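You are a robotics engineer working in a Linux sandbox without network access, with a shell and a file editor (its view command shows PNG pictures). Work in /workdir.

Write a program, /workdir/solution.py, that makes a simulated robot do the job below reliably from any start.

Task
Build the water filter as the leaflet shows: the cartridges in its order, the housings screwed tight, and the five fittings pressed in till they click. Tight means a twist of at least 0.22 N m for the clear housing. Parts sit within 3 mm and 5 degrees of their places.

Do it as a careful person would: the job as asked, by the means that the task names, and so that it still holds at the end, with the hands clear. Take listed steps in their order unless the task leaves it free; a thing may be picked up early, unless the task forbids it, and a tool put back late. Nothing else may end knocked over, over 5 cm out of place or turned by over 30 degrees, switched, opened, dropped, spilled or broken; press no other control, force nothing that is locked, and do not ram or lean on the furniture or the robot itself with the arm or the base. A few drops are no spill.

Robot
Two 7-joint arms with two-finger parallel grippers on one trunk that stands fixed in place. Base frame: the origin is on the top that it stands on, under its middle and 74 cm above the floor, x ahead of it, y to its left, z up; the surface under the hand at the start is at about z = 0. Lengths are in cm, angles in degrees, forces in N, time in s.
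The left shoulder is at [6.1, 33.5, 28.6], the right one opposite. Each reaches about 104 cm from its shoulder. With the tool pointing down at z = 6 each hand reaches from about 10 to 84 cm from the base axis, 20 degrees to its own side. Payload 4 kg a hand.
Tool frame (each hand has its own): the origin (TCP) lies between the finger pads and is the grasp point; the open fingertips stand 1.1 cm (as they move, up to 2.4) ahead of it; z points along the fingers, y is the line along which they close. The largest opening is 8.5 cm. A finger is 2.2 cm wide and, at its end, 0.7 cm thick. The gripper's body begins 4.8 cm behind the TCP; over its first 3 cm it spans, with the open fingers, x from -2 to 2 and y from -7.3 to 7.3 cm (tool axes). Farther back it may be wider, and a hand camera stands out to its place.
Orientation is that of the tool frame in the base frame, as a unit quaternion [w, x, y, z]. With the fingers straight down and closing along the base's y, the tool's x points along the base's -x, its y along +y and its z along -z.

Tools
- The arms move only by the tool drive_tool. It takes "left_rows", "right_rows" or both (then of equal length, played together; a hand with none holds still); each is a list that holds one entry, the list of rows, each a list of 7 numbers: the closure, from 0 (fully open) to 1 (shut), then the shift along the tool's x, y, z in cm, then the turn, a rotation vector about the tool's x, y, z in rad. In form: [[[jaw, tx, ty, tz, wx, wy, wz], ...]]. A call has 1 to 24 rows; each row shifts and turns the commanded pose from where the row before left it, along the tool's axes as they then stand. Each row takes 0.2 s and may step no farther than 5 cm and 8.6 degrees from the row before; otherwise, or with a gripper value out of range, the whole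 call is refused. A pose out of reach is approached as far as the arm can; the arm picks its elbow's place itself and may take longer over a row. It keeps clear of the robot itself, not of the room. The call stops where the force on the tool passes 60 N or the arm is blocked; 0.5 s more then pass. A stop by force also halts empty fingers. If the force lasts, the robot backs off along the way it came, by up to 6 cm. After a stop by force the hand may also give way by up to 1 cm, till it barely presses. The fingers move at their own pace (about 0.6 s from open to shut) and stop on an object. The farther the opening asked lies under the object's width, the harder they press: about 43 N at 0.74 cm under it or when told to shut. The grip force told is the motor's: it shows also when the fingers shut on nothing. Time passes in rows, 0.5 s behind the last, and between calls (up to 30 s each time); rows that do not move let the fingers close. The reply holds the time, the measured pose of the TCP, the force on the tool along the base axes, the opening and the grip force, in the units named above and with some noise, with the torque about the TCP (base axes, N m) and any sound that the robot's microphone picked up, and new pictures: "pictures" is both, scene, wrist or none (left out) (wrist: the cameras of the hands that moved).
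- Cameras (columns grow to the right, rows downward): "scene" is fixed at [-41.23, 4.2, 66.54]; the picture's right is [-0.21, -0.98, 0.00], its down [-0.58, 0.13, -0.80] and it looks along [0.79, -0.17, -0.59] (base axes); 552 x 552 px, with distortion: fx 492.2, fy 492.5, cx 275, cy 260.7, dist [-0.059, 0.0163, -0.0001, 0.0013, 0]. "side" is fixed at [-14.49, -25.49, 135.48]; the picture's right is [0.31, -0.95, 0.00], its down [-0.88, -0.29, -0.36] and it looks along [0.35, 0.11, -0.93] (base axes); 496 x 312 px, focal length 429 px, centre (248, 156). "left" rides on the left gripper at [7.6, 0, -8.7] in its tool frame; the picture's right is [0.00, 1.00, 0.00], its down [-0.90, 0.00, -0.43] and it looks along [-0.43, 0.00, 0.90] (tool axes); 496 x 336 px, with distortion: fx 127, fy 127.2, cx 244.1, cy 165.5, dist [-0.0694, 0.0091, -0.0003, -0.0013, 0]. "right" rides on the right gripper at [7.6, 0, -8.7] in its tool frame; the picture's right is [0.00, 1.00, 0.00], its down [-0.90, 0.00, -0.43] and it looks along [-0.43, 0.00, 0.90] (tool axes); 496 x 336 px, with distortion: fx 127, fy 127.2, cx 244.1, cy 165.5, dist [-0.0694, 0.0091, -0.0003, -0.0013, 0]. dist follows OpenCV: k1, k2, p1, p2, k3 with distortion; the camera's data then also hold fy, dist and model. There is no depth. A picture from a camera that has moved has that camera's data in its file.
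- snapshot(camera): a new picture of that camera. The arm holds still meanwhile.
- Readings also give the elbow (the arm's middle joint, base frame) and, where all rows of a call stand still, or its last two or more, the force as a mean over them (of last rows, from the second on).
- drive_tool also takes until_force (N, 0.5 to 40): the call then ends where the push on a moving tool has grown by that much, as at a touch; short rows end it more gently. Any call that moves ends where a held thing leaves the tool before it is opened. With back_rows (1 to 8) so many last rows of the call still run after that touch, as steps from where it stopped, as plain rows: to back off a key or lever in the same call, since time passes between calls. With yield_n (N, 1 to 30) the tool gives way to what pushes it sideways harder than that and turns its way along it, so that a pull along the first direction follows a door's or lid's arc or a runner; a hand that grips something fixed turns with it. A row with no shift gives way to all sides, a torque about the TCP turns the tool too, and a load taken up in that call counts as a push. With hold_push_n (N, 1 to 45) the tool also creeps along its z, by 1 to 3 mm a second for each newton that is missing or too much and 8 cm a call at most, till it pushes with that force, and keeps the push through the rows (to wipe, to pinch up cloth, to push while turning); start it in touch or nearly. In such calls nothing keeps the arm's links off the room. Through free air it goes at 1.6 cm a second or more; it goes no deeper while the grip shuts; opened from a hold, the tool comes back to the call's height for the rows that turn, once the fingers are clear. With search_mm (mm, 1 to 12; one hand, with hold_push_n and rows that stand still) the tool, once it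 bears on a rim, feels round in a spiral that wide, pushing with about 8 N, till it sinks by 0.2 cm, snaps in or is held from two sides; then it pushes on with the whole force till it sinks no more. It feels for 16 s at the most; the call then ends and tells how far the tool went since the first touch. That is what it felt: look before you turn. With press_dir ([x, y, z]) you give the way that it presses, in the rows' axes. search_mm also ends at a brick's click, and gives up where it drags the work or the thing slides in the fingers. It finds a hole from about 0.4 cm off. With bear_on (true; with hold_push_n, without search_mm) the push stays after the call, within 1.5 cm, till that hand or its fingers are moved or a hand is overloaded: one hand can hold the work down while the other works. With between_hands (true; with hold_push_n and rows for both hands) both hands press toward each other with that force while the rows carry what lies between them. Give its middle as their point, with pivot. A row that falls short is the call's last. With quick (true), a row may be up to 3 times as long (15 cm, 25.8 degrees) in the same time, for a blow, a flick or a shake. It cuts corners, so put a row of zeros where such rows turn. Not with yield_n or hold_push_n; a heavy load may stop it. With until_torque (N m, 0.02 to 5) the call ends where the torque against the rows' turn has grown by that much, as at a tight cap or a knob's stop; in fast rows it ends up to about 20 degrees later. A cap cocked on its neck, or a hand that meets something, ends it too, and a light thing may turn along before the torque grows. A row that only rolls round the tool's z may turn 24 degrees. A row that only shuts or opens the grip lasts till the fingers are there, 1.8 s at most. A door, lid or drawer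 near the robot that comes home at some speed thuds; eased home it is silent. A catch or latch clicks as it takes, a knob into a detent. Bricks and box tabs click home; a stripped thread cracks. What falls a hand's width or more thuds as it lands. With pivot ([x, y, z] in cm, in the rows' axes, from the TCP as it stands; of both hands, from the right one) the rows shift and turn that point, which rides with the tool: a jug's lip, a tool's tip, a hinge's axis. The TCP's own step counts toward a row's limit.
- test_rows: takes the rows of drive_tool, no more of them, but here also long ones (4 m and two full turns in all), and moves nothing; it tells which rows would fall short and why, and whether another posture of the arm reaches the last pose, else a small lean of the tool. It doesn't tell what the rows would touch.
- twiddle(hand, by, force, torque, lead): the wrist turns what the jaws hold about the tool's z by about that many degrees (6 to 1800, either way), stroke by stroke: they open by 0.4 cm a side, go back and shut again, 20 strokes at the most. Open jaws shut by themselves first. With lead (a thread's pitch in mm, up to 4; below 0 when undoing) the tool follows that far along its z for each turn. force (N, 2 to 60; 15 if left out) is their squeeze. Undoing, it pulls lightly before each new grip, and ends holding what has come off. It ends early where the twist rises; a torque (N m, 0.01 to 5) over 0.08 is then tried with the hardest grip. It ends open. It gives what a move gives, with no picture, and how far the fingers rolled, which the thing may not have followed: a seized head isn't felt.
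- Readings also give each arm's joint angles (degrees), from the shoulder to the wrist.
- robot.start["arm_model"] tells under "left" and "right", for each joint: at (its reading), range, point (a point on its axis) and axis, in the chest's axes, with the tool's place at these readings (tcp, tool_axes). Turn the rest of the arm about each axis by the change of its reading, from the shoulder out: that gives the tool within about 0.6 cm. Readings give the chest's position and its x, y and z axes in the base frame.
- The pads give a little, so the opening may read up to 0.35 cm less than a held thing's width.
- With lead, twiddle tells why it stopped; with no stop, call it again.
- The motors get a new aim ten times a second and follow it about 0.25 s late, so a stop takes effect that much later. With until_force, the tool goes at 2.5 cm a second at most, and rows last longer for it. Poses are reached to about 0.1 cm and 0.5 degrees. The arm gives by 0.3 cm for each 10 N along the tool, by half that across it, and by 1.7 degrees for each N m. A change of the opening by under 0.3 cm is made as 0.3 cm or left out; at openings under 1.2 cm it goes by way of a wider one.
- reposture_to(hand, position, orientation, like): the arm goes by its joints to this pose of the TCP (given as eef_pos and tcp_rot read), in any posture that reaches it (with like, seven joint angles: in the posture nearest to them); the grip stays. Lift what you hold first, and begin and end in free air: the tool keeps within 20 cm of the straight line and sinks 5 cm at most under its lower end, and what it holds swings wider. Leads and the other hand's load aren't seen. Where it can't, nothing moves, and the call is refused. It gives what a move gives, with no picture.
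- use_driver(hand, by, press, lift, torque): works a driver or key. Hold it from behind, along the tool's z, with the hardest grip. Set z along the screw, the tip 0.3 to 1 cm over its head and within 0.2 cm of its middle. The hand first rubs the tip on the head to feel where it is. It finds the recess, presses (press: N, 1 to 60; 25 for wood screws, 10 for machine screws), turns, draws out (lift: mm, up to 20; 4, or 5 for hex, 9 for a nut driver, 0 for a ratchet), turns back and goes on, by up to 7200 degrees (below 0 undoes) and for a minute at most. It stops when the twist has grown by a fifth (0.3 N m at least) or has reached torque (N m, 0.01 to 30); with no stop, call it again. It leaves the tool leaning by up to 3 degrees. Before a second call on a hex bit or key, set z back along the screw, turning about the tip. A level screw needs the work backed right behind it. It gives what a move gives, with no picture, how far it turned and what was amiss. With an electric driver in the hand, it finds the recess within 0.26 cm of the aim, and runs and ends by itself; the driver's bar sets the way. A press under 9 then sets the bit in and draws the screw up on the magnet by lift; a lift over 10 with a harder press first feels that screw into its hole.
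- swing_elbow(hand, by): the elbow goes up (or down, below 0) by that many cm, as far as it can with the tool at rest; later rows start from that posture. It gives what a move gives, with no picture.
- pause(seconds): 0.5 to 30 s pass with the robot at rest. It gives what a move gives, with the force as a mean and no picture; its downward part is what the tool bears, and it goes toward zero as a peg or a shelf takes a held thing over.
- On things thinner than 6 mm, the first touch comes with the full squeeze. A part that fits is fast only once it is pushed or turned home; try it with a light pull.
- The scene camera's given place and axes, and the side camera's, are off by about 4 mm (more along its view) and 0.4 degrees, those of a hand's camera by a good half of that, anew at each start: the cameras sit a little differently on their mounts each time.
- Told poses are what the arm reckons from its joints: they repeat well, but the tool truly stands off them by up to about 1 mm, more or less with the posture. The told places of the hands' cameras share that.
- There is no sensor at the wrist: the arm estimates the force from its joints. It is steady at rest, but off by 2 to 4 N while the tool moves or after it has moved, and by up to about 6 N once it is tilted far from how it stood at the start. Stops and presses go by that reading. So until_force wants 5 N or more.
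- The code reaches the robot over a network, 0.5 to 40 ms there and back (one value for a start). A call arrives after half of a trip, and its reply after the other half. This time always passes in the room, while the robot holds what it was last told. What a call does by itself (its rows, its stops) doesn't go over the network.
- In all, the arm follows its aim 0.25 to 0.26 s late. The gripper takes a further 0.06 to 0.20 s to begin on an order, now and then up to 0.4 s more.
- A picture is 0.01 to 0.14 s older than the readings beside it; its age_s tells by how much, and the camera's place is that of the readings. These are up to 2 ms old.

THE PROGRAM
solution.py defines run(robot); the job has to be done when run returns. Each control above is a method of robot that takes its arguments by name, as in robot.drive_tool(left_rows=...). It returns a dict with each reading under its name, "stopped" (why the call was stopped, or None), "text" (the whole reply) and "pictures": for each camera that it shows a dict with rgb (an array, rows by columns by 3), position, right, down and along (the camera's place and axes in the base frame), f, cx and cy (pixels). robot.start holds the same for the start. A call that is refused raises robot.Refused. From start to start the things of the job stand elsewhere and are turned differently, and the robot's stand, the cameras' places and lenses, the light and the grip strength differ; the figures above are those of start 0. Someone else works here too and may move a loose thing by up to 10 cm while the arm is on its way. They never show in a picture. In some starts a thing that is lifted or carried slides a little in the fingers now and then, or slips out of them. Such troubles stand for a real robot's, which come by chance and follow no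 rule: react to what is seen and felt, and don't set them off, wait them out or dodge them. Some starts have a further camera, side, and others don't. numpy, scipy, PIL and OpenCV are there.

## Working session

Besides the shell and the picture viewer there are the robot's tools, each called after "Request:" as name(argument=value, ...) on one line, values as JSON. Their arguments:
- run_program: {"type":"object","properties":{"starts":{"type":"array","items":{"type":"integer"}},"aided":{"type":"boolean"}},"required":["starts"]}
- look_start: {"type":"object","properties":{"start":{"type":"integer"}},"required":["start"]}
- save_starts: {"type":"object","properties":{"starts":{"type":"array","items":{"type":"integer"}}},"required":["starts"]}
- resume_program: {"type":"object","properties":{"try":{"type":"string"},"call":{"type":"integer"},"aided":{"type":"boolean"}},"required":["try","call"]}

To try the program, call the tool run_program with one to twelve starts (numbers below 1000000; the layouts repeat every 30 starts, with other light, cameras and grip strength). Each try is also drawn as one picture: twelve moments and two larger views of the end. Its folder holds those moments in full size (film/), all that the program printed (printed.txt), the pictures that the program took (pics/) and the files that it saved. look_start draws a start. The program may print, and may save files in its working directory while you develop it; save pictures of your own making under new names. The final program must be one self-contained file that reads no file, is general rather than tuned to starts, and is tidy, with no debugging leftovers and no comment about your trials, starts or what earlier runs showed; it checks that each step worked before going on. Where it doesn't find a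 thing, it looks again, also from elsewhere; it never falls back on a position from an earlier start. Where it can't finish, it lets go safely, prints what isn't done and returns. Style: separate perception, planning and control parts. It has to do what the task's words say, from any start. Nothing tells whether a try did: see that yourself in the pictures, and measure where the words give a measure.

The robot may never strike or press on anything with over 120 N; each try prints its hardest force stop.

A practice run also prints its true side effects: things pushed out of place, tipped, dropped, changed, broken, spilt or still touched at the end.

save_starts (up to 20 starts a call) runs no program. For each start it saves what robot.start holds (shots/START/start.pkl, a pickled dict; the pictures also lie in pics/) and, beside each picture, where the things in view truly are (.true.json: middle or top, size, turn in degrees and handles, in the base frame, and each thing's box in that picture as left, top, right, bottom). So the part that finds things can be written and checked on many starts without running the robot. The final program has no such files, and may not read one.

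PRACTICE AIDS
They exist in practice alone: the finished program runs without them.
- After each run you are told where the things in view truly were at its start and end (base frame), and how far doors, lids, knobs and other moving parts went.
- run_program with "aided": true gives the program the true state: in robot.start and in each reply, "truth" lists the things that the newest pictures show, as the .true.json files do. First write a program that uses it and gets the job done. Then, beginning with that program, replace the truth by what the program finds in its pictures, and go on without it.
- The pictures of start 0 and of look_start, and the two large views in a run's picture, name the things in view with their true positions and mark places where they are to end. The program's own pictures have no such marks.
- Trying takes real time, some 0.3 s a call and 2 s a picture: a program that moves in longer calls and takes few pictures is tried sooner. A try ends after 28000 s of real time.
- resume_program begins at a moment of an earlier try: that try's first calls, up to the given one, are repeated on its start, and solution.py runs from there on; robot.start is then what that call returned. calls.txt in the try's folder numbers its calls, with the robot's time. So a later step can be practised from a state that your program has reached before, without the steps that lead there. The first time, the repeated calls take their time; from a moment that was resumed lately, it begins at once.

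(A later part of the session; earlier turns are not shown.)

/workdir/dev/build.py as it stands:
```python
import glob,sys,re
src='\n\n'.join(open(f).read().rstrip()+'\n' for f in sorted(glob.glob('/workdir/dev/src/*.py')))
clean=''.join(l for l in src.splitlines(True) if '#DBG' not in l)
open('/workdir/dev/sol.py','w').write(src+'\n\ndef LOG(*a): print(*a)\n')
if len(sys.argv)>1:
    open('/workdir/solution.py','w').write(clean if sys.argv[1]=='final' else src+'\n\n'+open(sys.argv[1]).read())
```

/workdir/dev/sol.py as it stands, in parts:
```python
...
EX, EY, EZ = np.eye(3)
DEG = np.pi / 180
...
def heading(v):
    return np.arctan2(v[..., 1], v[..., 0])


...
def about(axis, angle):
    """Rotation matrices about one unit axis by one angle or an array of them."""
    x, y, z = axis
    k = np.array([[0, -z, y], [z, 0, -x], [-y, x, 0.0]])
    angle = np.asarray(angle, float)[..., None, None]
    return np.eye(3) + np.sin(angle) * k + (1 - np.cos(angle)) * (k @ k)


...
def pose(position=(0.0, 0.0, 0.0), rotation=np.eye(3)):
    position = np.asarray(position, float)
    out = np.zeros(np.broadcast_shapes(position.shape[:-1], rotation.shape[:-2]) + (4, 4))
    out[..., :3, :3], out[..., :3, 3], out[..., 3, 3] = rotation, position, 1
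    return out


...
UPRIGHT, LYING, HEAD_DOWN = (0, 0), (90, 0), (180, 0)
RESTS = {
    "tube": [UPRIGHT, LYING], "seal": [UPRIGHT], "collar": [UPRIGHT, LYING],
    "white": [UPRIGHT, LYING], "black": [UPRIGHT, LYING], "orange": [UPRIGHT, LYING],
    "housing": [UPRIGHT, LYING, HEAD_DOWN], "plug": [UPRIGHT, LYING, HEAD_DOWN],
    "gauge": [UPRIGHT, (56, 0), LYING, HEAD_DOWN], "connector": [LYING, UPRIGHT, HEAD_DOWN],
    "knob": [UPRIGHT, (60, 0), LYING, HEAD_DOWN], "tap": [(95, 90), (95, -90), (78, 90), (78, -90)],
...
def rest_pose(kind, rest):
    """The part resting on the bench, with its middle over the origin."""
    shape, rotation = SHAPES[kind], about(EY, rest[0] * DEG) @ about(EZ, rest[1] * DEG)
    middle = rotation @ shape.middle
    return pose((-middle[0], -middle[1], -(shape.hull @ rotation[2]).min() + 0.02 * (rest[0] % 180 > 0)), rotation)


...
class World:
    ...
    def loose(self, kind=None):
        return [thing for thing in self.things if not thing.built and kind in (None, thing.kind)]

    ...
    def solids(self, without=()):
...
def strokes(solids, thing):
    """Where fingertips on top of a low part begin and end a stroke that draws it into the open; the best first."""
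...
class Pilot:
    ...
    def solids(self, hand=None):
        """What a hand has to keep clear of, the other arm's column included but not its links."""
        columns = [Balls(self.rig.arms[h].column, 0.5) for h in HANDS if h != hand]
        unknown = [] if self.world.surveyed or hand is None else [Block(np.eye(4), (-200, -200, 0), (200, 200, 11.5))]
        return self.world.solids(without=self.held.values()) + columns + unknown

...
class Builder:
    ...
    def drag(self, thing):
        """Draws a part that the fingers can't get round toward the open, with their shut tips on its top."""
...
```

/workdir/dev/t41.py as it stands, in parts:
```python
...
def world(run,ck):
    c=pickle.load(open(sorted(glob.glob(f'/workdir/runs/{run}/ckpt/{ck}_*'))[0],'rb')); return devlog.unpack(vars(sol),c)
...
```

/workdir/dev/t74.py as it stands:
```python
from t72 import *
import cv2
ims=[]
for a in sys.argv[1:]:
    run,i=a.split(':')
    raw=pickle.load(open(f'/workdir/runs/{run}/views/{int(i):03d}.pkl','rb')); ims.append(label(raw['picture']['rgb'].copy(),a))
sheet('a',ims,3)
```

```bash
cd /workdir/dev; cat src/i_scout.py src/k_run.py; cat devlog.py; cat x_job.py
```

```text
class Scout:
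    """Finds and measures things, taking the cameras to where they are needed."""

    SURVEY_SPOTS = ((44, 20), (44, -15), (15, -20), (12, 20), (-14, -20), (-16, 20), (-43, -15), (-43, 20))

    def __init__(self, rig, pilot, world):
        self.rig, self.pilot, self.world = rig, pilot, world

    def glance(self, target, distance, hands=HANDS, **wishes):
        """One view in a list, or none if no camera gets there."""
        try:
            return [self.pilot.look(target, distance, hands, **wishes)]
        except NoWay:
            return []

    def pair(self, target, distance, hands=HANDS):
        """Views of a point from two sides."""
        views = [self.pilot.look(target, distance, hands)]
        return views + self.glance(target, distance, hands, earlier=[views[0].eye])

    def calibrate_cameras(self):
        """Shows the manifold to each hand's camera from four sides, which tells how that sits on its mount."""
        rig, world, views = self.rig, self.world, []
        spots = box_points(BENCH_LOW, BENCH_HIGH - [0, 20], 2.5)
        rig.bench = apply(world.room, np.c_[spots, np.zeros(len(spots))])
        line = apply(world.manifold, np.linspace((-13, -1, 3.5), (13, -1, 3.5), 14))
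        for hand in HANDS:
            target = line[np.abs(norm((line - rig.arms[hand].shoulder)[:, :2]) - 44).argmin()]
            yaws = yaw_and_tilt(rig.tool(hand))[0] + np.copysign(np.arange(4) * np.pi / 2, rig.joints(hand)[6])
            for yaw in yaws:
                views += self.glance(target, 22, (hand,), yaw=yaw)
        self.track_manifold(views[-2:])
        at = fit(MANIFOLD, world.manifold, views, [1, 1, 0, 0, 0, 0.05], reaches=(6, 4))[0]
        world.manifold = calibrate(MANIFOLD, at, views, rig.mounts)
        return views

    def survey(self, views=()):
        """Looks over the whole bench for the leaflet, the racks and the parts that aren't known."""
        world, views = self.world, list(views)
        for spot in self.SURVEY_SPOTS:
            views += self.glance(apply(world.room, (*spot, 0.0)), 28)
        if not world.surveyed:
            world.leaflet = find_leaflet(views, world.leaflet)
        self.take_stock(views, world.surveyed)
        world.surveyed = True

    def look_around(self, centre, radius=14.0):
        """Takes stock again where something has been moved or has fallen."""
        target = centre * [1, 1, 0] + 2 * EZ
        views = self.glance(target, 24)
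        views += self.glance(target, 24, earlier=[view.eye for view in views])
        if views:
            self.take_stock(views, True, centre, radius)

    def look_for(self, thing):
        """Looks for a part round its last place, and then all over the bench."""
        self.world.things.remove(thing)
        missing = self.world.missing(thing.kind)
        self.look_around(thing.centre)
        if self.world.missing(thing.kind) >= missing:
            self.survey()

    def take_stock(self, views, anywhere, centre=None, radius=None):
        """Brings the world up to date from the views. While parts are missing it adds views of doubtful spots."""
        world, visited = self.world, []
        if world.surveyed:
            self.track_manifold(views)
        plan = world.plan_of(views, centre, radius)
        world.racks = find_racks(plan, world.open_bench(plan), world.racks if world.surveyed else {})
        for thing in world.loose():
            near = best_views(views, thing.centre, 3)
            if near and near[0].scale(thing.centre) > 3.5 and settle(thing.kind, thing.at, near)[1] < 0.13:
                world.things.remove(thing)
        for _ in range(8 if centre is None else 2):
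            doubtful = world.take_stock(plan)
            doubtful = world.take_stock(plan, True) if anywhere else doubtful
            if not any(map(world.missing, KIT)):
                break
            coverage = cv2.blur(plan.coverage(), (7, 7))
            poor = plan.peaks(np.where(world.in_reach(plan, self.rig.arms), 1 / (1 + coverage), 0), 9, 12, 0)
            targets = [thing.centre for thing in doubtful[:3]] + [plan.points[cell].astype(float) for cell in poor]
            for target in targets:
                if all(norm(target - earlier) > 4 for earlier in visited):
                    visited.append(target)
                    views = views + self.glance(target, 20)
                    break
            plan = world.plan_of(views, centre, radius)
        for thing in doubtful if anywhere else ():
            near = best_views(views, thing.centre, 3)
            if near and world.missing(thing.kind):
                thing.at, score = tumble(thing.kind, thing.at, near, 1.5)
                LOG(f"    tumble {thing.kind} {score:.2f} at {thing.centre} lean {np.degrees(lean(thing.at)):.0f}")  #DBG
                if score > SURE[thing.kind] + 0.11 and world.has_room_for(thing):
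                    world.things.append(thing)

    def read_leaflet(self):
        """The order of the cartridges from the gauge's end."""
        target, readings, eyes = apply(self.world.leaflet @ LEAFLET_LEAN, CARTRIDGE_DRAWINGS[1]), [], []
        for distance in (18, 18, 24, 14):
            for view in self.glance(target, distance, earlier=eyes[-1:]):
                eyes.append(view.eye)
                readings.append(read_cartridges(view, self.world.leaflet))
                if readings[-1][1] > 0.25:
                    return readings[-1][0]
        order, clearness = max(readings, key=lambda reading: reading[1], default=(None, 0))
        if clearness < 0.1:
            raise Trouble("the leaflet can't be read")
        return order

    def track_manifold(self, views):
        """Follows the manifold, which stands loose. Tells how far it has gone."""
        world, shape = self.world, self.world.assembly()
        at, support = fit(shape, world.manifold, views, [0.5, 0.5, 0, 0, 0, 0.02], reaches=(5, 3, 1.5))
        LOG(f"    manifold support {support:.2f} moved {apply(inverse(world.manifold), at[:3, 3])[:2]} {np.degrees(heading((inverse(world.manifold) @ at)[:3, 0])):.2f}")  #DBG
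        if support < 0.18:
            guess = find_manifold(views + [self.rig.view("scene")])[0]
            found, better = fit(shape, guess, views, [1, 1, 0, 0, 0, 0.05], reaches=(7, 4, 3, 1.5))
            at = found if better > 1.5 * support + 0.05 else at if support > 0.1 else world.manifold
        gone = norm(apply(at, shape.a) - apply(world.manifold, shape.a)).max()
        world.move_manifold(at)
        return gone

    def mouth(self, seat, views):
        """The point, at the bench's level, over which a part has to be lowered to meet its seat."""
        world, shape = self.world, FITS[seat.kind].mouth
        at = world.pose_of(seat, 0.0)
        if shape is TUBE_END:
            tubes = [thing for thing in world.things if thing.built and thing.kind == "tube"]
            tube = min(tubes, key=lambda thing: norm(thing.centre - at[:3, 3]))
            at[:2, 3] = apply(tube.at, (0, 0, TUBE_TOP - PLATE_TOP))[:2]
        if shape is not None:
            found, support = fit(shape, at, views, [0.4, 0.4, 0, 0, 0, 0], reaches=(4, 2.5, 1.5))
            LOG(f"    mouth support {support:.2f} off axis {apply(inverse(world.pose_of(seat, 0.0)), found[:3, 3])[:2]} singles", *[(lambda f: f"{(f[0] - found)[:2, 3]}{f[1]:.2f}")(fit(shape, found, [v], [0.4, 0.4, 0, 0, 0, 0], reaches=(2, 1.5))) for v in views])  #DBG
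            if support < 0.12:
                raise Trouble("its seat can't be made out")
            at = shifted(at, ramp(support, 0.1, 0.3) * (found - at)[:3, 3])
        return at[:3, 3]

    def measure(self, thing, views):
        """Finds a part's pose round its last place, at rest or leaning. Tells whether it was made out."""
        world, kind = self.world, thing.kind
        plan = world.plan_of(views, thing.centre, 3.0)
        near = norm((plan.points - thing.centre)[..., :2]) < 3.0
        floors = [(z, cells & near, rests) for z, cells, rests in world.floors(plan, kind, [thing])]
        at, score = (leaning if kind == "tap" else settle)(kind, thing.at, views)
        finds = [(at, 1.1 * score)] + search(kind, plan, floors, 2)
        at, score = best_of(finds)
        if len(views) > 1:
            if kind == "tap" or abs(np.sin(2 * lean(at))) > 0.1:
                at = match(kind, at, views, [0.3, 0.3, 0.2, 0.08, 0.08, 0.08], (3, 2, 1.5))[0]
            free, better = best_of(leaning(kind, guess, views) for guess, _ in finds[:5])
            LOG(f"    leaning {better:.2f} lean {np.degrees(lean(free)):.0f} {'TAKEN' * bool(better > 1.35 * score + 0.05)}")  #DBG
            at, score = (free, better) if better > 1.35 * score + 0.05 else (at, score)
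        if kind == "tap" and apply(at, 2.4 * EZ)[2] < 2.3 and lean(at) > 60 * DEG:
            at = grounded(at, views)
        LOG(f"    locate {kind} score {score:.2f} newest {match(kind, at, views[-1:], np.zeros(6), (1.5,))[1]:.2f} lean {np.degrees(lean(at)):.0f} at {apply(at, thing.shape.middle)} moved {apply(at, thing.shape.middle) - thing.centre}")  #DBG
        if score > SURE[kind]:
            thing.at = facing(kind, at, views)
        return score > SURE[kind]

    def locate(self, thing, hands=HANDS, least=1, **wishes):
        """Looks at a part from ever new sides till it is made out. If it isn't, it is looked for and the step ends."""
        views = []
        for _ in range(3):
            views += self.glance(thing.centre, 16, hands, earlier=thing.eyes[-3:], **wishes)
            thing.eyes += [view.eye for view in views[-1:]]
            if len(views) >= least and self.measure(thing, views):
                return views
        if views:
            self.look_for(thing)
            raise Trouble("the part is no longer where it was")
        return views

    def still_there(self, thing, view):
        return match(thing.kind, thing.at, [view], np.zeros(6), (1.5,))[1] > 0.4 * SURE[thing.kind]

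    def on_seat(self, seat, views):
        """The pose in which the part would sit on its seat, and how well the pictures agree."""
        kind, sway = seat.kind, 0.05 * (seat.kind in ("tube", "tap"))
        self.track_manifold(views)
        home, shape = self.world.pose_of(seat, FITS[kind].home), SEATED.get(kind, seat.thing.shape)
        at, slack = home @ spun(self.world.spin_of(seat.thing)), [0.02 if sway else 0.3] * 2 + [0, sway, sway, 0]
        if kind == "tap" and len(views) > 1:
            at = facing(kind, at, views)
        if kind == "housing":
            at = home = shifted(home, 0.6 * EZ)
        at, score = scored(shape, at, views, slack, pivot=home[:3, 3])
        if kind == "collar":
            bare_tube = fit(TUBE_END, self.world.pose_of(seat, 0.0), views, [0.4, 0.4, 0, 0, 0, 0])[1]
            LOG(f"    collar {score:.2f} bare {bare_tube:.2f}")  #DBG
            score *= ramp(score / (bare_tube + 0.01), 0.3, 0.5)
        if PORT_LOOKS.get(kind) == MARKS[kind]:
            bore = Shape([drum(PORT_TOP - 0.05, PORT_TOP, 0.35, PORT_LOOKS[kind])])
            LOG(f"    bore covered {likeness(bore, self.world.pose_of(seat, 0.0), views):.2f}")  #DBG
            score *= ramp(likeness(bore, self.world.pose_of(seat, 0.0), views), 0.5, 0.8)
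        LOG(f"    inspect {kind} score {score:.2f} off {(at - home)[:3, 3]} lean {np.degrees(lean(at)):.1f}")  #DBG
        return at, score * (norm((at - home)[:3, 3]) < (0.25 if kind == "seal" else 0.4))

    def confirm(self, seat, views, least):
        """Whether the part is on its seat, and whether it is seen at all. In doubt other poses are weighed too."""
        thing, home = seat.thing, self.world.pose_of(seat, FITS[seat.kind].home)
        target = apply(home, thing.shape.middle)
        views = views or [self.pilot.look(target, 17)]
        for _ in range(2):
            at, score = self.on_seat(seat, views)
            if score > (0.33 if seat.kind == "seal" else 0.22):
                thing.at = at
                return True, True
            views = views + self.glance(target, 15, earlier=[view.eye for view in views])
        at, score = self.on_seat(seat, views)
        other_pose, other_score = tumble(seat.kind, at, views)
        apart = cdist(apply(at, thing.shape.hull), apply(other_pose, thing.shape.hull)).min(1).max()
        LOG(f"    confirm {score:.2f} against {other_score:.2f} apart {apart:.2f} at {(inverse(home) @ other_pose)[:3, 3]} lean {np.degrees(lean(other_pose)):.0f}")  #DBG
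        seated = score > least and (apart < 0.65 or other_score < 1.3 * score + 0.05)
        thing.at = at if seated else other_pose
        return seated, seated or other_score > SURE[seat.kind]
def first_look(rig):
    """The manifold's pose, from the pictures of the start or else from new ones with the hands raised."""
    views = [rig.view(camera, picture) for camera, picture in rig.robot.start["pictures"].items()]
    for _ in range(3):
        at, score = find_manifold(views)
        LOG(f"manifold score {score:.2f}")  #DBG
        if score > 0.35:
            return at
        for hand in HANDS:
            rig.line(hand, turned(shifted(rig.tool(hand), 5 * EZ), about(EZ, -0.8), rig.tool(hand)[:3, 3]))
        views = [rig.view(camera) for camera in rig.robot.start["pictures"]]
    raise Trouble("the manifold can't be found")


def run(robot):
    rig, seats = Rig(robot), []
    try:
        world = World(first_look(rig), Balls(np.concatenate([arm.column for arm in rig.arms.values()])))
        pilot = Pilot(rig, world)
        scout = Scout(rig, pilot, world)
        builder = Builder(rig, pilot, scout, world)
        scout.survey(scout.calibrate_cameras())
        seats = seats_in_order(scout.read_leaflet())
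        for seat in seats:
            builder.install(seat)
            if seat.thing is None and seat.kind not in PORTS:
                break
        builder.finish()
    except Trouble as trouble:
        print(f"Stopped: {trouble}.")
    undone = [seat.name for seat in seats if not seat.done] if seats else ["the whole filter"]
    print(f"Not done: {', '.join(undone)}." if undone else "The filter is built.")
"""development wrapper: logs calls, stores raw views"""
import pickle,time,os,numpy as np
np.set_printoptions(precision=2,suppress=True,linewidth=200)
def install(G,tag=''):
    Rig,Pilot,View=G['Rig'],G['Pilot'],G['View']
    log=open('log.txt','w')
    def L(*a): print(*a,file=log,flush=True)
    G['LOG']=L
    S={'n':0,'pic':0}
    call=Rig.call
    def c(self,control,**k):
        r=call(self,control,**k); S['n']+=1
        if control!='snapshot':
            h=k.get('hand') or ('left' if 'left_rows' in k else 'right')
            extra=[l for l in r['text'].split('\n') if not l.startswith(('left','right','chest','t:','truth'))]
            opt={a:b for a,b in k.items() if not a.endswith('rows') and a not in('hand',)}
            L(f"  #{S['n']} {control[:5]} {h[0]} n{len(k.get(h+'_rows',[[]])[0])} {opt or ''} t{r['t']:.0f} p{r[h+'_eef_pos']} F{r[h+'_force']} M{r[h+'_wrist_torque'][2]} w{r[h+'_gripper_width']} q{np.round(r[h+'_joint angles']).astype(int).tolist()}",' | '.join(extra)[:200], 'STOP '+r['stopped'][:90] if r['stopped'] else '')
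        return r
    Rig.call=c
    view=Rig.view
    os.makedirs('views',exist_ok=True)
    def v(self,camera,picture=None,load=None):
        picture=picture or self.call('snapshot',camera=camera)['pictures'][camera]
        out=view(self,camera,picture,load); out.n=S['pic']
        pickle.dump(dict(picture={k:x for k,x in picture.items()},state={k:x for k,x in self.state.items() if k.startswith(('left','right'))},camera=camera,mount=self.mounts.get(camera,np.eye(4)),bench=self.bench.astype(np.float32),call=S['n'],load=load),open(f"views/{S['pic']:03d}.pkl",'wb'))
        L(f"  #{S['n']} view {S['pic']} {camera} eye {out.eye}"); S['pic']+=1
        return out
    Rig.view=v
    fol=Pilot.follow
    def f(self,hand,path,opening=None):
        try: fol(self,hand,path,opening)
        finally:
            with open('paths.pkl','ab') as o:
                for d in getattr(self,'dbg',[]): pickle.dump((S['n'],)+d,o)
            self.dbg=[]
        L(f"     path cost {path.cost:.1f} rows {len(path.poses)-1} miss {self.rig.miss(hand,path.poses[-1]):.2f} qerr {np.degrees(np.abs(self.rig.joints(hand)-path.joints[-1]).max()):.1f} swivel {np.degrees(self.rig.arms[hand].swivel(self.rig.joints(hand))):.0f} cpu {time.process_time():.0f}")
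    Pilot.follow=f
    for name in ('raise_elbow','clear_way','detour','reposture'):
        def w(self,*a,_f=getattr(Pilot,name),_n=name):
            L('   remedy',_n,a[0]); return _f(self,*a)
        setattr(Pilot,name,w)
    return S

def pack(world,seats,rig,n):
    return dict(n=n,state={k:v for k,v in rig.state.items() if k not in('pictures','truth')},mounts=rig.mounts,bench=rig.bench,asked=rig.asked,clicks=rig.clicks,
        world={k:v for k,v in vars(world).items() if k not in('things','posts')},things=[(t.kind,t.at,t.built) for t in world.things],
        seats=[(s.kind,s.place,s.name,None if not s.thing else world.things.index(s.thing),s.done) for s in seats])
def unpack(G,c):
    import numpy as np; w=G['World'](c['world']['manifold'],G['Balls'](np.concatenate([G['balls']([6.1],[y],np.arange(1,30,3.5),5.2) for y in (33.5,-33.5)]))); vars(w).update(c['world']); w.things=[G['Thing'](*t) for t in c['things']]
    seats=[G['Seat'](k,p,n,None if i is None else w.things[i],d) for k,p,n,i,d in c['seats']]
    for i in (12,13,14): seats[i].covers=seats[i-3]
    return w,seats
def job(G,robot,run):
    """runs the job with logs and checkpoints; resumes from the checkpoint that matches robot.start"""
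    import glob,json,traceback,builtins
    S=install(G); L=G['LOG']; opts=json.load(open('/workdir/dev/opts.json')); opts.update(opts.get(os.getcwd().split('start')[-1].split('_')[0],{}))
    G['print']=lambda *a:(L('PRINT',*a),builtins.print(f"[{S['n']}]",*a) if opts.get('loud') or str(a[0]).startswith(('Stop','The f')) else None)
    os.makedirs('ckpt',exist_ok=True); B=G['Builder']; inst=B.install; seats_in_order=G['seats_in_order']; box={}
    def sio(order): box['seats']=seats_in_order(order); return box['seats']
    G['seats_in_order']=sio
    class Enough(Exception): pass
    def install_(self,seat):
        k=box['seats'].index(seat); self.rig.call('pause',seconds=0.5); st=self.rig.state
        pickle.dump(pack(self.world,box['seats'],self.rig,S['n']),open(f"ckpt/{k:02d}_{st['t']:.1f}_{st['left_eef_pos'][0]:.1f}.pkl",'wb'))
        L(f"SEAT {k} {seat.name} call {S['n']} t {st['t']:.0f} cpu {time.process_time():.0f}")
        if k>=opts.get('stop',99): raise Enough()
        if k not in opts.get('skip',[]) and not (k<15 and k%3 in box.setdefault('dead',set())):
            self.ROUNDS=opts.get('rounds',self.ROUNDS)
            inst(self,seat)
            if not seat.done:
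                G['print']('GAVE UP',seat.name)
                if seat.thing is None and opts.get('goon'):
                    if 3<=k<15: box['dead'].add(k%3)
                    self.clear_up(); seat.thing=0
                    for s in box['seats']:
                        if s.covers is seat: s.covers=None
        else: seat.thing=0
    B.install=install_
    fin=B.finish
    def finish_(self):
        import numpy as np
        try:
            self.clear_up(); w=self.world; sc=self.scout; L('FINAL LOOK')
            for k in (19,16):
                s=box['seats'][k]
                if s.done:
                    vs=sc.pair(w.pose_of(s,6.0)[:3,3],13); sc.track_manifold(vs); h=w.pose_of(s,3.0)
                    at=G['facing'](s.kind,h,vs); f=G['FACES'][s.kind]
                    L(f"FINAL {s.kind} {np.degrees(G['wrap'](f*G['heading']((G['inverse'](h)@at)[:3,0]))/f):.1f}")
            s=box['seats'][18]
            if s.done:
                vs=sc.pair(G['apply'](w.pose_of(s,3.0),(2.2,0,13)),9); sc.track_manifold(vs); h=w.pose_of(s,3.0)
                at,q=G['best_of'](G['scored'](G['SPOUT'],h@G['spun'](a*G['DEG']),vs,[0.02,0.02,0.1,0.02,0.02,0.2],pivot=h[:3,3]) for a in (-10,-5,0,5,10))
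                L(f"FINAL tap {np.degrees(G['heading']((G['inverse'](h)@at)[:3,0])):.1f} score {q:.2f}")
        except Exception: L(traceback.format_exc())
        fin(self)
    B.finish=finish_
    try:
        if robot.start['t']<1: return run(robot)
        st=robot.start; f=sorted(glob.glob(opts.get('ckpt') or f"/workdir/runs/*/ckpt/*_{st['t']:.1f}_{st['left_eef_pos'][0]:.1f}.pkl"))[0]
        c=pickle.load(open(f,'rb')); S['n']=c['n']; L('resumed',f)
        robot.start.update({k:c['state'][k] for k in('arm_model','chest position')})
        rig=G['Rig'](robot); rig.mounts,rig.bench,rig.asked,rig.clicks=c['mounts'],c['bench'],c['asked'],c['clicks']
        world,seats=unpack(G,c); box['seats']=seats; pilot=G['Pilot'](rig,world); scout=G['Scout'](rig,pilot,world); b=B(rig,pilot,scout,world)
        k0=int(os.path.basename(f)[:2]); exec(opts.get('hack',''),G,locals())
        for seat in seats[k0:]: b.install(seat)
        G['print']('The filter is built (resumed)')
    except Enough: pass
    except Exception: L(traceback.format_exc()); builtins.print(traceback.format_exc()[-700:])
import sys; sys.path.insert(0,'/workdir/dev')
import devlog
_run=run
def run(robot):
    devlog.job(globals(),robot,_run)
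```

```bash
cd /workdir/dev; python3 t74.py 038_start55:2 038_start55:3 038_start55:4 038_start55:5 038_start55:8 038_start55:9 >/dev/null; grep -n "MANIFOLD\b\|PLATE_\|^PORTS\|^SOCKETS\|PORT_TOP" src/b_models.py | head -30
```

```text
195:PLATE_TOP, PORT_TOP, SOCKET_TOP, PIN_TOP = 2.8, 4.2, 4.4, 4.8
196:SOCKETS = [(-8.8, 0.0), (0.0, 0.0), (8.8, 0.0)]
197:PORTS = {"gauge": (-15.8, 1.9), "connector": (-15.8, -3.5), "plug": (4.4, -5.4),
200:PLATE_LOW, PLATE_HIGH = np.array([-19.0, -7.0, 0.0]), np.array([19.0, 4.6, PLATE_TOP])
205:    return [drum(PLATE_TOP, PORT_TOP, 1.0, PORT_LOOKS[name], at=at, bore=0.52, inside="black")]
209:    return [drum(PLATE_TOP, SOCKET_TOP, 2.4, "none", at=at, bore=2.11, inside="soot"),
210:            drum(PLATE_TOP, PLATE_TOP + 0.01, 2.11, "soot", at=at),
211:            drum(PLATE_TOP, PIN_TOP, 0.36, "soot", "white", at=at)]
214:MANIFOLD = Shape(sum([port_drums(*port) for port in PORTS.items()] + [socket_drums(at) for at in SOCKETS], []))
217:SEATED = {"seal": Shape(SHAPES["seal"].drums + [drum(0, SOCKET_TOP - PLATE_TOP, 2.4, "none")]),
218:          "tube": Shape(SHAPES["tube"].drums + [drum(0, SOCKET_TOP - PLATE_TOP, 2.4, "none", bore=2.11)]),
220:          **{name: Shape(SHAPES[name].drums + [drum(0, PORT_TOP - 3.0, 1.0, "none", bore=0.52)]) for name in PORTS}}
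239:    "seal": Fitting(SOCKET, PIN_TOP, 5.8, SOCKET_TOP + 0.2, PLATE_TOP, SOCKET_TOP + 0.15),
240:    "tube": Fitting(SOCKET, PIN_TOP, 4.0, PLATE_TOP, PLATE_TOP, PIN_TOP),
243:    **{name: Fitting(TUBE_END, TUBE_TOP, 5.5, PLATE_TOP, PLATE_TOP, PIN_TOP + 0.5) for name in CARTRIDGES},
244:    **{name: Fitting(Shape(port_drums(name)), PORT_TOP, 3.85, 3.55, 3.0, PORT_TOP + 0.1) for name in PORTS},
```

View /workdir/v/a.png

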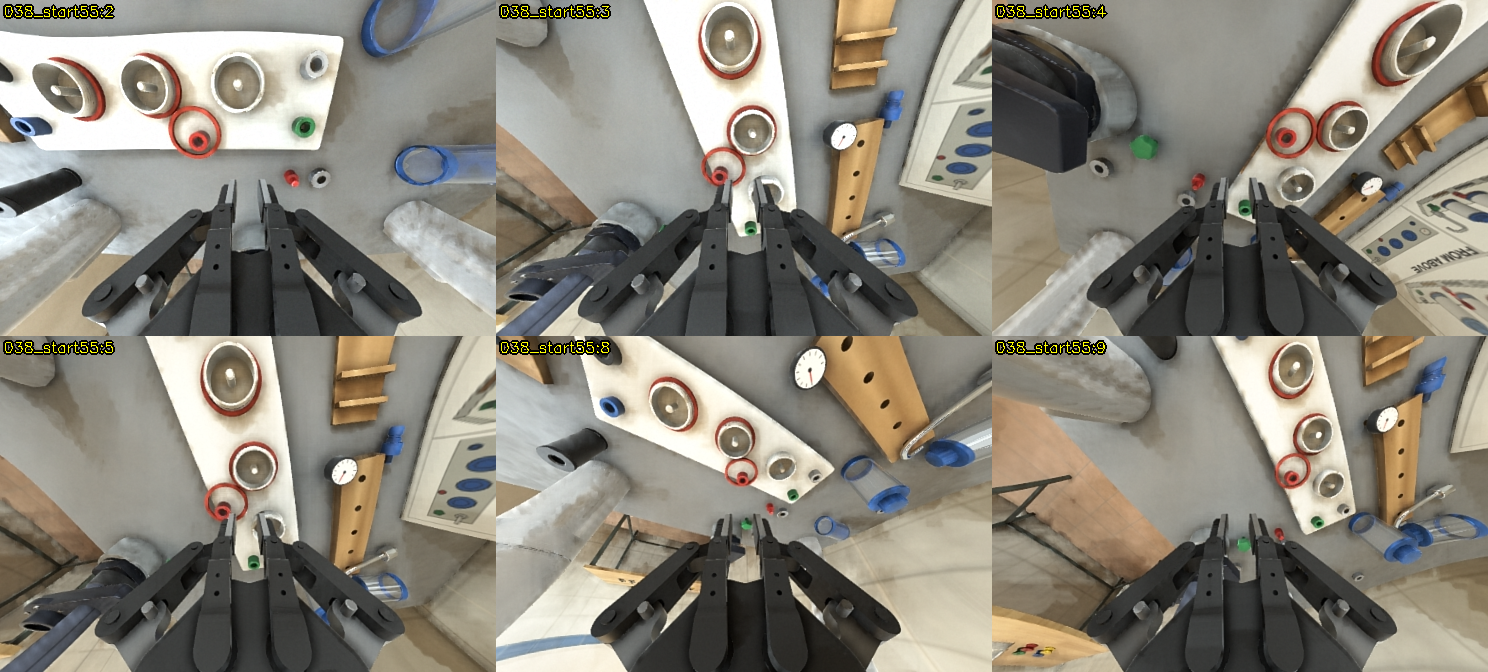

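```bash
cd /workdir/dev; for r in ../runs/036_start*; do echo $r $(grep -c '^ *#.*view' $r/log.txt) $(grep SEAT $r/log.txt | tail -1 | sed 's/.*call/call/') $(stat -c %y $r/solution.py | cut -c12-19) $(stat -c %y $r/log.txt | cut -c12-19); done; nproc; cat dry.py | head -120; cat dd; python3 -m pyflakes --version
```

```text
../runs/036_start42 176 call 911 t 1527 cpu 105 08:17:09 09:20:06
../runs/036_start48 197 call 1118 t 1848 cpu 136 08:16:51 09:28:39
../runs/036_start50 194 call 1016 t 1709 cpu 113 08:16:53 09:25:19
../runs/036_start51 256 call 772 t 1282 cpu 198 08:16:35 09:09:00
../runs/036_start52 184 call 899 t 1551 cpu 108 08:16:52 09:25:51
../runs/036_start53 187 call 1014 t 1734 cpu 123 08:17:12 09:27:39
../runs/036_start54 208 call 1074 t 1823 cpu 162 08:16:33 09:29:46
../runs/036_start55 200 call 811 t 1338 cpu 150 08:16:32 09:03:12
../runs/036_start56 235 call 1321 t 2248 cpu 192 08:17:11 09:44:28
../runs/036_start57 203 call 515 t 689 cpu 224 08:17:13 08:45:57
../runs/036_start58 199 call 1021 t 1744 cpu 140 08:16:52 09:30:08
../runs/036_start59 203 call 1017 t 1865 cpu 221 08:16:34 09:29:20
2
"""dry run of the control flow on the kinematic stand-in, perception stubbed"""
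from fake import *
import devlog,sys
G=vars(sol)
if sys.argv[1].isdigit() and len(sys.argv[1])<3:
    r=Fake(int(sys.argv[1])); rig=Rig(r); world=pickle.load(open(f'worlds/{sys.argv[1]}.pkl','rb')); world.surveyed=True; seats=[s for s in seats_in_order(CARTRIDGES)]
    for k in KIT:
        for _ in range(world.missing(k)): seats.remove([s for s in seats if s.kind==k][-1])
else:
    f=sorted(glob.glob(f'/workdir/runs/{sys.argv[1]}/ckpt/00*'))[0]; c=pickle.load(open(f,'rb'))
    r=Fake(0); r.start.update(c['state']); r.q={h:np.radians(c['state'][h+'_joint angles']) for h in HANDS}
    rig=Rig(r); world,seats=devlog.unpack(G,c)
ARMS.update(rig.arms); r.twiddle=lambda **k:{**r.reply(),'stopped':'twist'}
pilot=Pilot(rig,world); scout=Scout(rig,pilot,world); b=Builder(rig,pilot,scout,world)
sol.LOG=lambda *a:None
class V:
    def __init__(s,e): s.eye=e
N=[0,0]
def view(h): N[1]+=1; return V(apply(rig.tool(h),CAMERA_AT))
pilot.view=view; scout.measure=lambda t,v:True; scout.still_there=lambda *a:True; scout.track_manifold=lambda v:0; scout.dbg_pose=lambda *a:0
scout.mouth=lambda seat,v:world.pose_of(seat,0.)[:3,3]; b.check_grip=lambda *a:None; b.holding=lambda h:True
def insp(seat,views=None): pilot.look(world.pose_of(seat,FITS[seat.kind].home)[:3,3]+seat.thing.shape.middle,17); seat.thing.at=pose(world.pose_of(seat,FITS[seat.kind].home)[:3,3],about(EZ,heading(seat.thing.at[:3,0])))
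b.inspect=insp; scout.sits=lambda seat:(insp(seat),True)[1]; b.feel_level=lambda h,e:e; sol.facing=lambda k,at,v:at
pr=b.press
def press(seat): pr(seat); rig.clicks+=1; return 0.0
b.press=press; b.tighten=lambda h,w:(rig.grip(h,w+1.5),True)[1]
sc=b.screw
def tw(**k): rig.grip(k['hand'],4.9); return {**r.reply(),'stopped':'twist'}
r.twiddle=tw
call=rig.call
def cc(*a,**k): N[0]+=1; return call(*a,**k)
rig.call=cc
for name in ('raise_elbow','clear_way','detour','reposture'):
    def w(self,*a,_f=getattr(Pilot,name),_n=name):
        x=_f(self,*a)
        if x: print(_n[:3].upper(),end=' ')
        return x
    setattr(Pilot,name,w)
b.ROUNDS=5; go=Pilot.go
def go2(self,hand,goals,costs,tails=None,opening=None):
    try: return go(self,hand,goals,costs,tails,opening)
    except NoWay:
        if len(sys.argv)>2:
            print('\nNOWAY',hand,sys._getframe(1).f_code.co_name,'other',np.degrees(rig.joints(other(hand))).round(),rig.tool(other(hand))[:3,3].round())
            __import__('whyno').why(hand,goals,costs,tails,self.surroundings(hand),self.moving_body(hand,opening),rig.joints(hand),rig.tool(hand),rig.arms[hand])
        raise
Pilot.go=go2
import os
if 'MR' in os.environ:
    mr=Pilot.make_room
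    def mr2(self,hand,wanted,enough):
        now=gaps([Balls(wanted)],rig.body(hand)[2:],18,bench=False).min()
        arm=rig.arms[hand]; tools=resting_poses(arm); bodies=arm.body(arm.solve(tools,np.zeros(len(tools))),FULL_OPENING)[:,2:]
        room=gaps([Balls(wanted)],bodies,18,bench=False).min(1)
        if os.environ['MR']=='2' and now<enough:
            rc=reach_cost(arm,self.surroundings(hand),tools)
            for i in np.argsort(-room)[:60:3]: print(tools[i,:3,3].round(),'room %.1f reach %.1f'%(room[i],rc[i]),'free %.1f'%gaps(self.surroundings(hand),moved(tools[i],self.moving_body(hand))).min(),self.plan(hand,tools[i:i+1],np.zeros(1)) is not None)
        x=mr(self,hand,wanted,enough); print('\nMR',hand,'now %.1f'%now,enough,'best %.1f'%room.max(),tools[room.argmax(),:3,3].round(),'->',x,rig.tool(hand)[:3,3].round(),np.degrees(rig.joints(hand)).round(), 'room', np.sort(room)[::-4][:12].round(0)); return x
    Pilot.make_room=mr2
FROM=int(os.environ.get('FROM',0)); TO=int(os.environ.get('TO',99)); rng=np.random.default_rng(int(os.environ.get('SEED',0)))
tk=b.take
def take(thing,seat,move):
    c=thing.centre; m=tk(thing,seat,move)
    if m.stopover or len(sys.argv)>2: print(f"[{thing.kind[:3]} {c[:2].round().astype(int).tolist()} {m.hand[0]}{m.costs[0]:.0f}"+(f">{m.stopover.at[:2,3].round().astype(int).tolist()}{'U' if lean(m.stopover.at)<.1 else ''}]" if m.stopover else ']'),end=' ')
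    return m
b.take=take
if 'SEED' in os.environ:
    for t in world.things:
        if t.kind in('seal','tube'): continue
        for _ in range(20):
            at=turned(shifted(t.at,rng.uniform(0,10)*direction(rng.uniform(0,7))),about(EZ,rng.uniform(-.5,.5)),t.centre)
            h=apply(at,t.shape.hull)
            if gaps(world.solids(without=[t])+[Balls(a.column) for a in rig.arms.values()],np.c_[h,np.zeros(len(h))],bench=False).min()>1.5: t.at=at; break
for k,s in enumerate(seats):
    if k<FROM:
        s.thing=world.loose(s.kind)[0]; s.thing.built=True; s.thing.at=world.pose_of(s,FITS[s.kind].home); continue
    if k>=TO: break
    if not world.loose(s.kind): continue
    t=time.process_time()
    b.install(s)
    if not s.done: print('FAILED',s.name); break
    if time.process_time()-t>6: print(s.kind[:3]+f'{time.process_time()-t:.0f}',end=' ')
b.finish(); print('END',[rig.tool(h)[:3,3].round().tolist() for h in HANDS],end=' ')
print('L'+sys.argv[1],'calls',N,'t',round(r.t))
#!/bin/bash
# dd layouts... : dry runs, two at a time
printf '%s\n' "$@" | xargs -P2 -I{} sh -c 'timeout 500 python3 dry.py {} $V 2>&1 | tr "\n" " " | cut -c1-${W:-500} > /tmp/d{}.txt'
for l in "$@"; do cat /tmp/d$l.txt; done
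python3.13: No module named pyflakes
```

```bash
cd /workdir/dev; python3 build.py >/dev/null; sed -i 's/def insp(seat,views=None)/def insp(seat,views=None,least=0.1)/' dry.py; python3 - <<'P'
s=open('dry.py').read()
head=s.split("FROM=int(")[0]
open('dry2.py','w').write(head+'''
sol.LOG=print
for kind,uv,yaw in (('tap',(-19.9,-3.0),90),('plug',(3,-7.9),0),('knob',(19.9+1,0),90)):
    t=world.loose(kind)[0]
    rp=rest_pose(kind,RESTS[kind][0] if RESTS[kind][0]!=UPRIGHT else RESTS[kind][-1])
    t.at=world.manifold@pose((*uv,0),about(EZ,yaw*DEG))@rp
    print(kind,t.centre,heading(t.at[:3,2])/DEG-heading(world.manifold[:3,0])/DEG,len(list(strokes(world.solids(without=[t])+[world.posts],t))))
    try: b.drag(t); print('dragged to',t.centre)
    except Trouble as e: print('trouble',e)
''')
P
timeout 300 python3 dry2.py 036_start59 2>&1 | tail -20
```

```text
tap [25.2  21.95  0.94] 89.99999224351157 6
    drag from [20.79 19.89  2.63] to [22.44 22.75  2.63] tips 2.03 force [0 0 0]
dragged to [26.19 23.67  0.94]
plug [20.37 -0.96  1.29] -4.06082082079989 6
    drag from [20.67 -0.96  1.39] to [17.37 -0.96  1.39] tips 0.79 force [0 0 0]
dragged to [18.39 -0.96  1.29]
knob [ 28.32 -18.84   1.49] -4.060820816608313 6
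    drag from [ 28.32 -18.54   0.99] to [ 28.32 -21.84   0.99] tips 0.39 force [0 0 0]
dragged to [ 28.32 -20.82   1.49]
```

```bash
cd /workdir/dev; echo '{"rounds":12,"goon":1,"loud":0}' > opts.json; python3 build.py x_job.py; rm -rf src_b5; cp -r src src_b5; tail -6 ../solution.py
```

```text
import sys; sys.path.insert(0,'/workdir/dev')
import devlog
_run=run
def run(robot):
    devlog.job(globals(),robot,_run)
```

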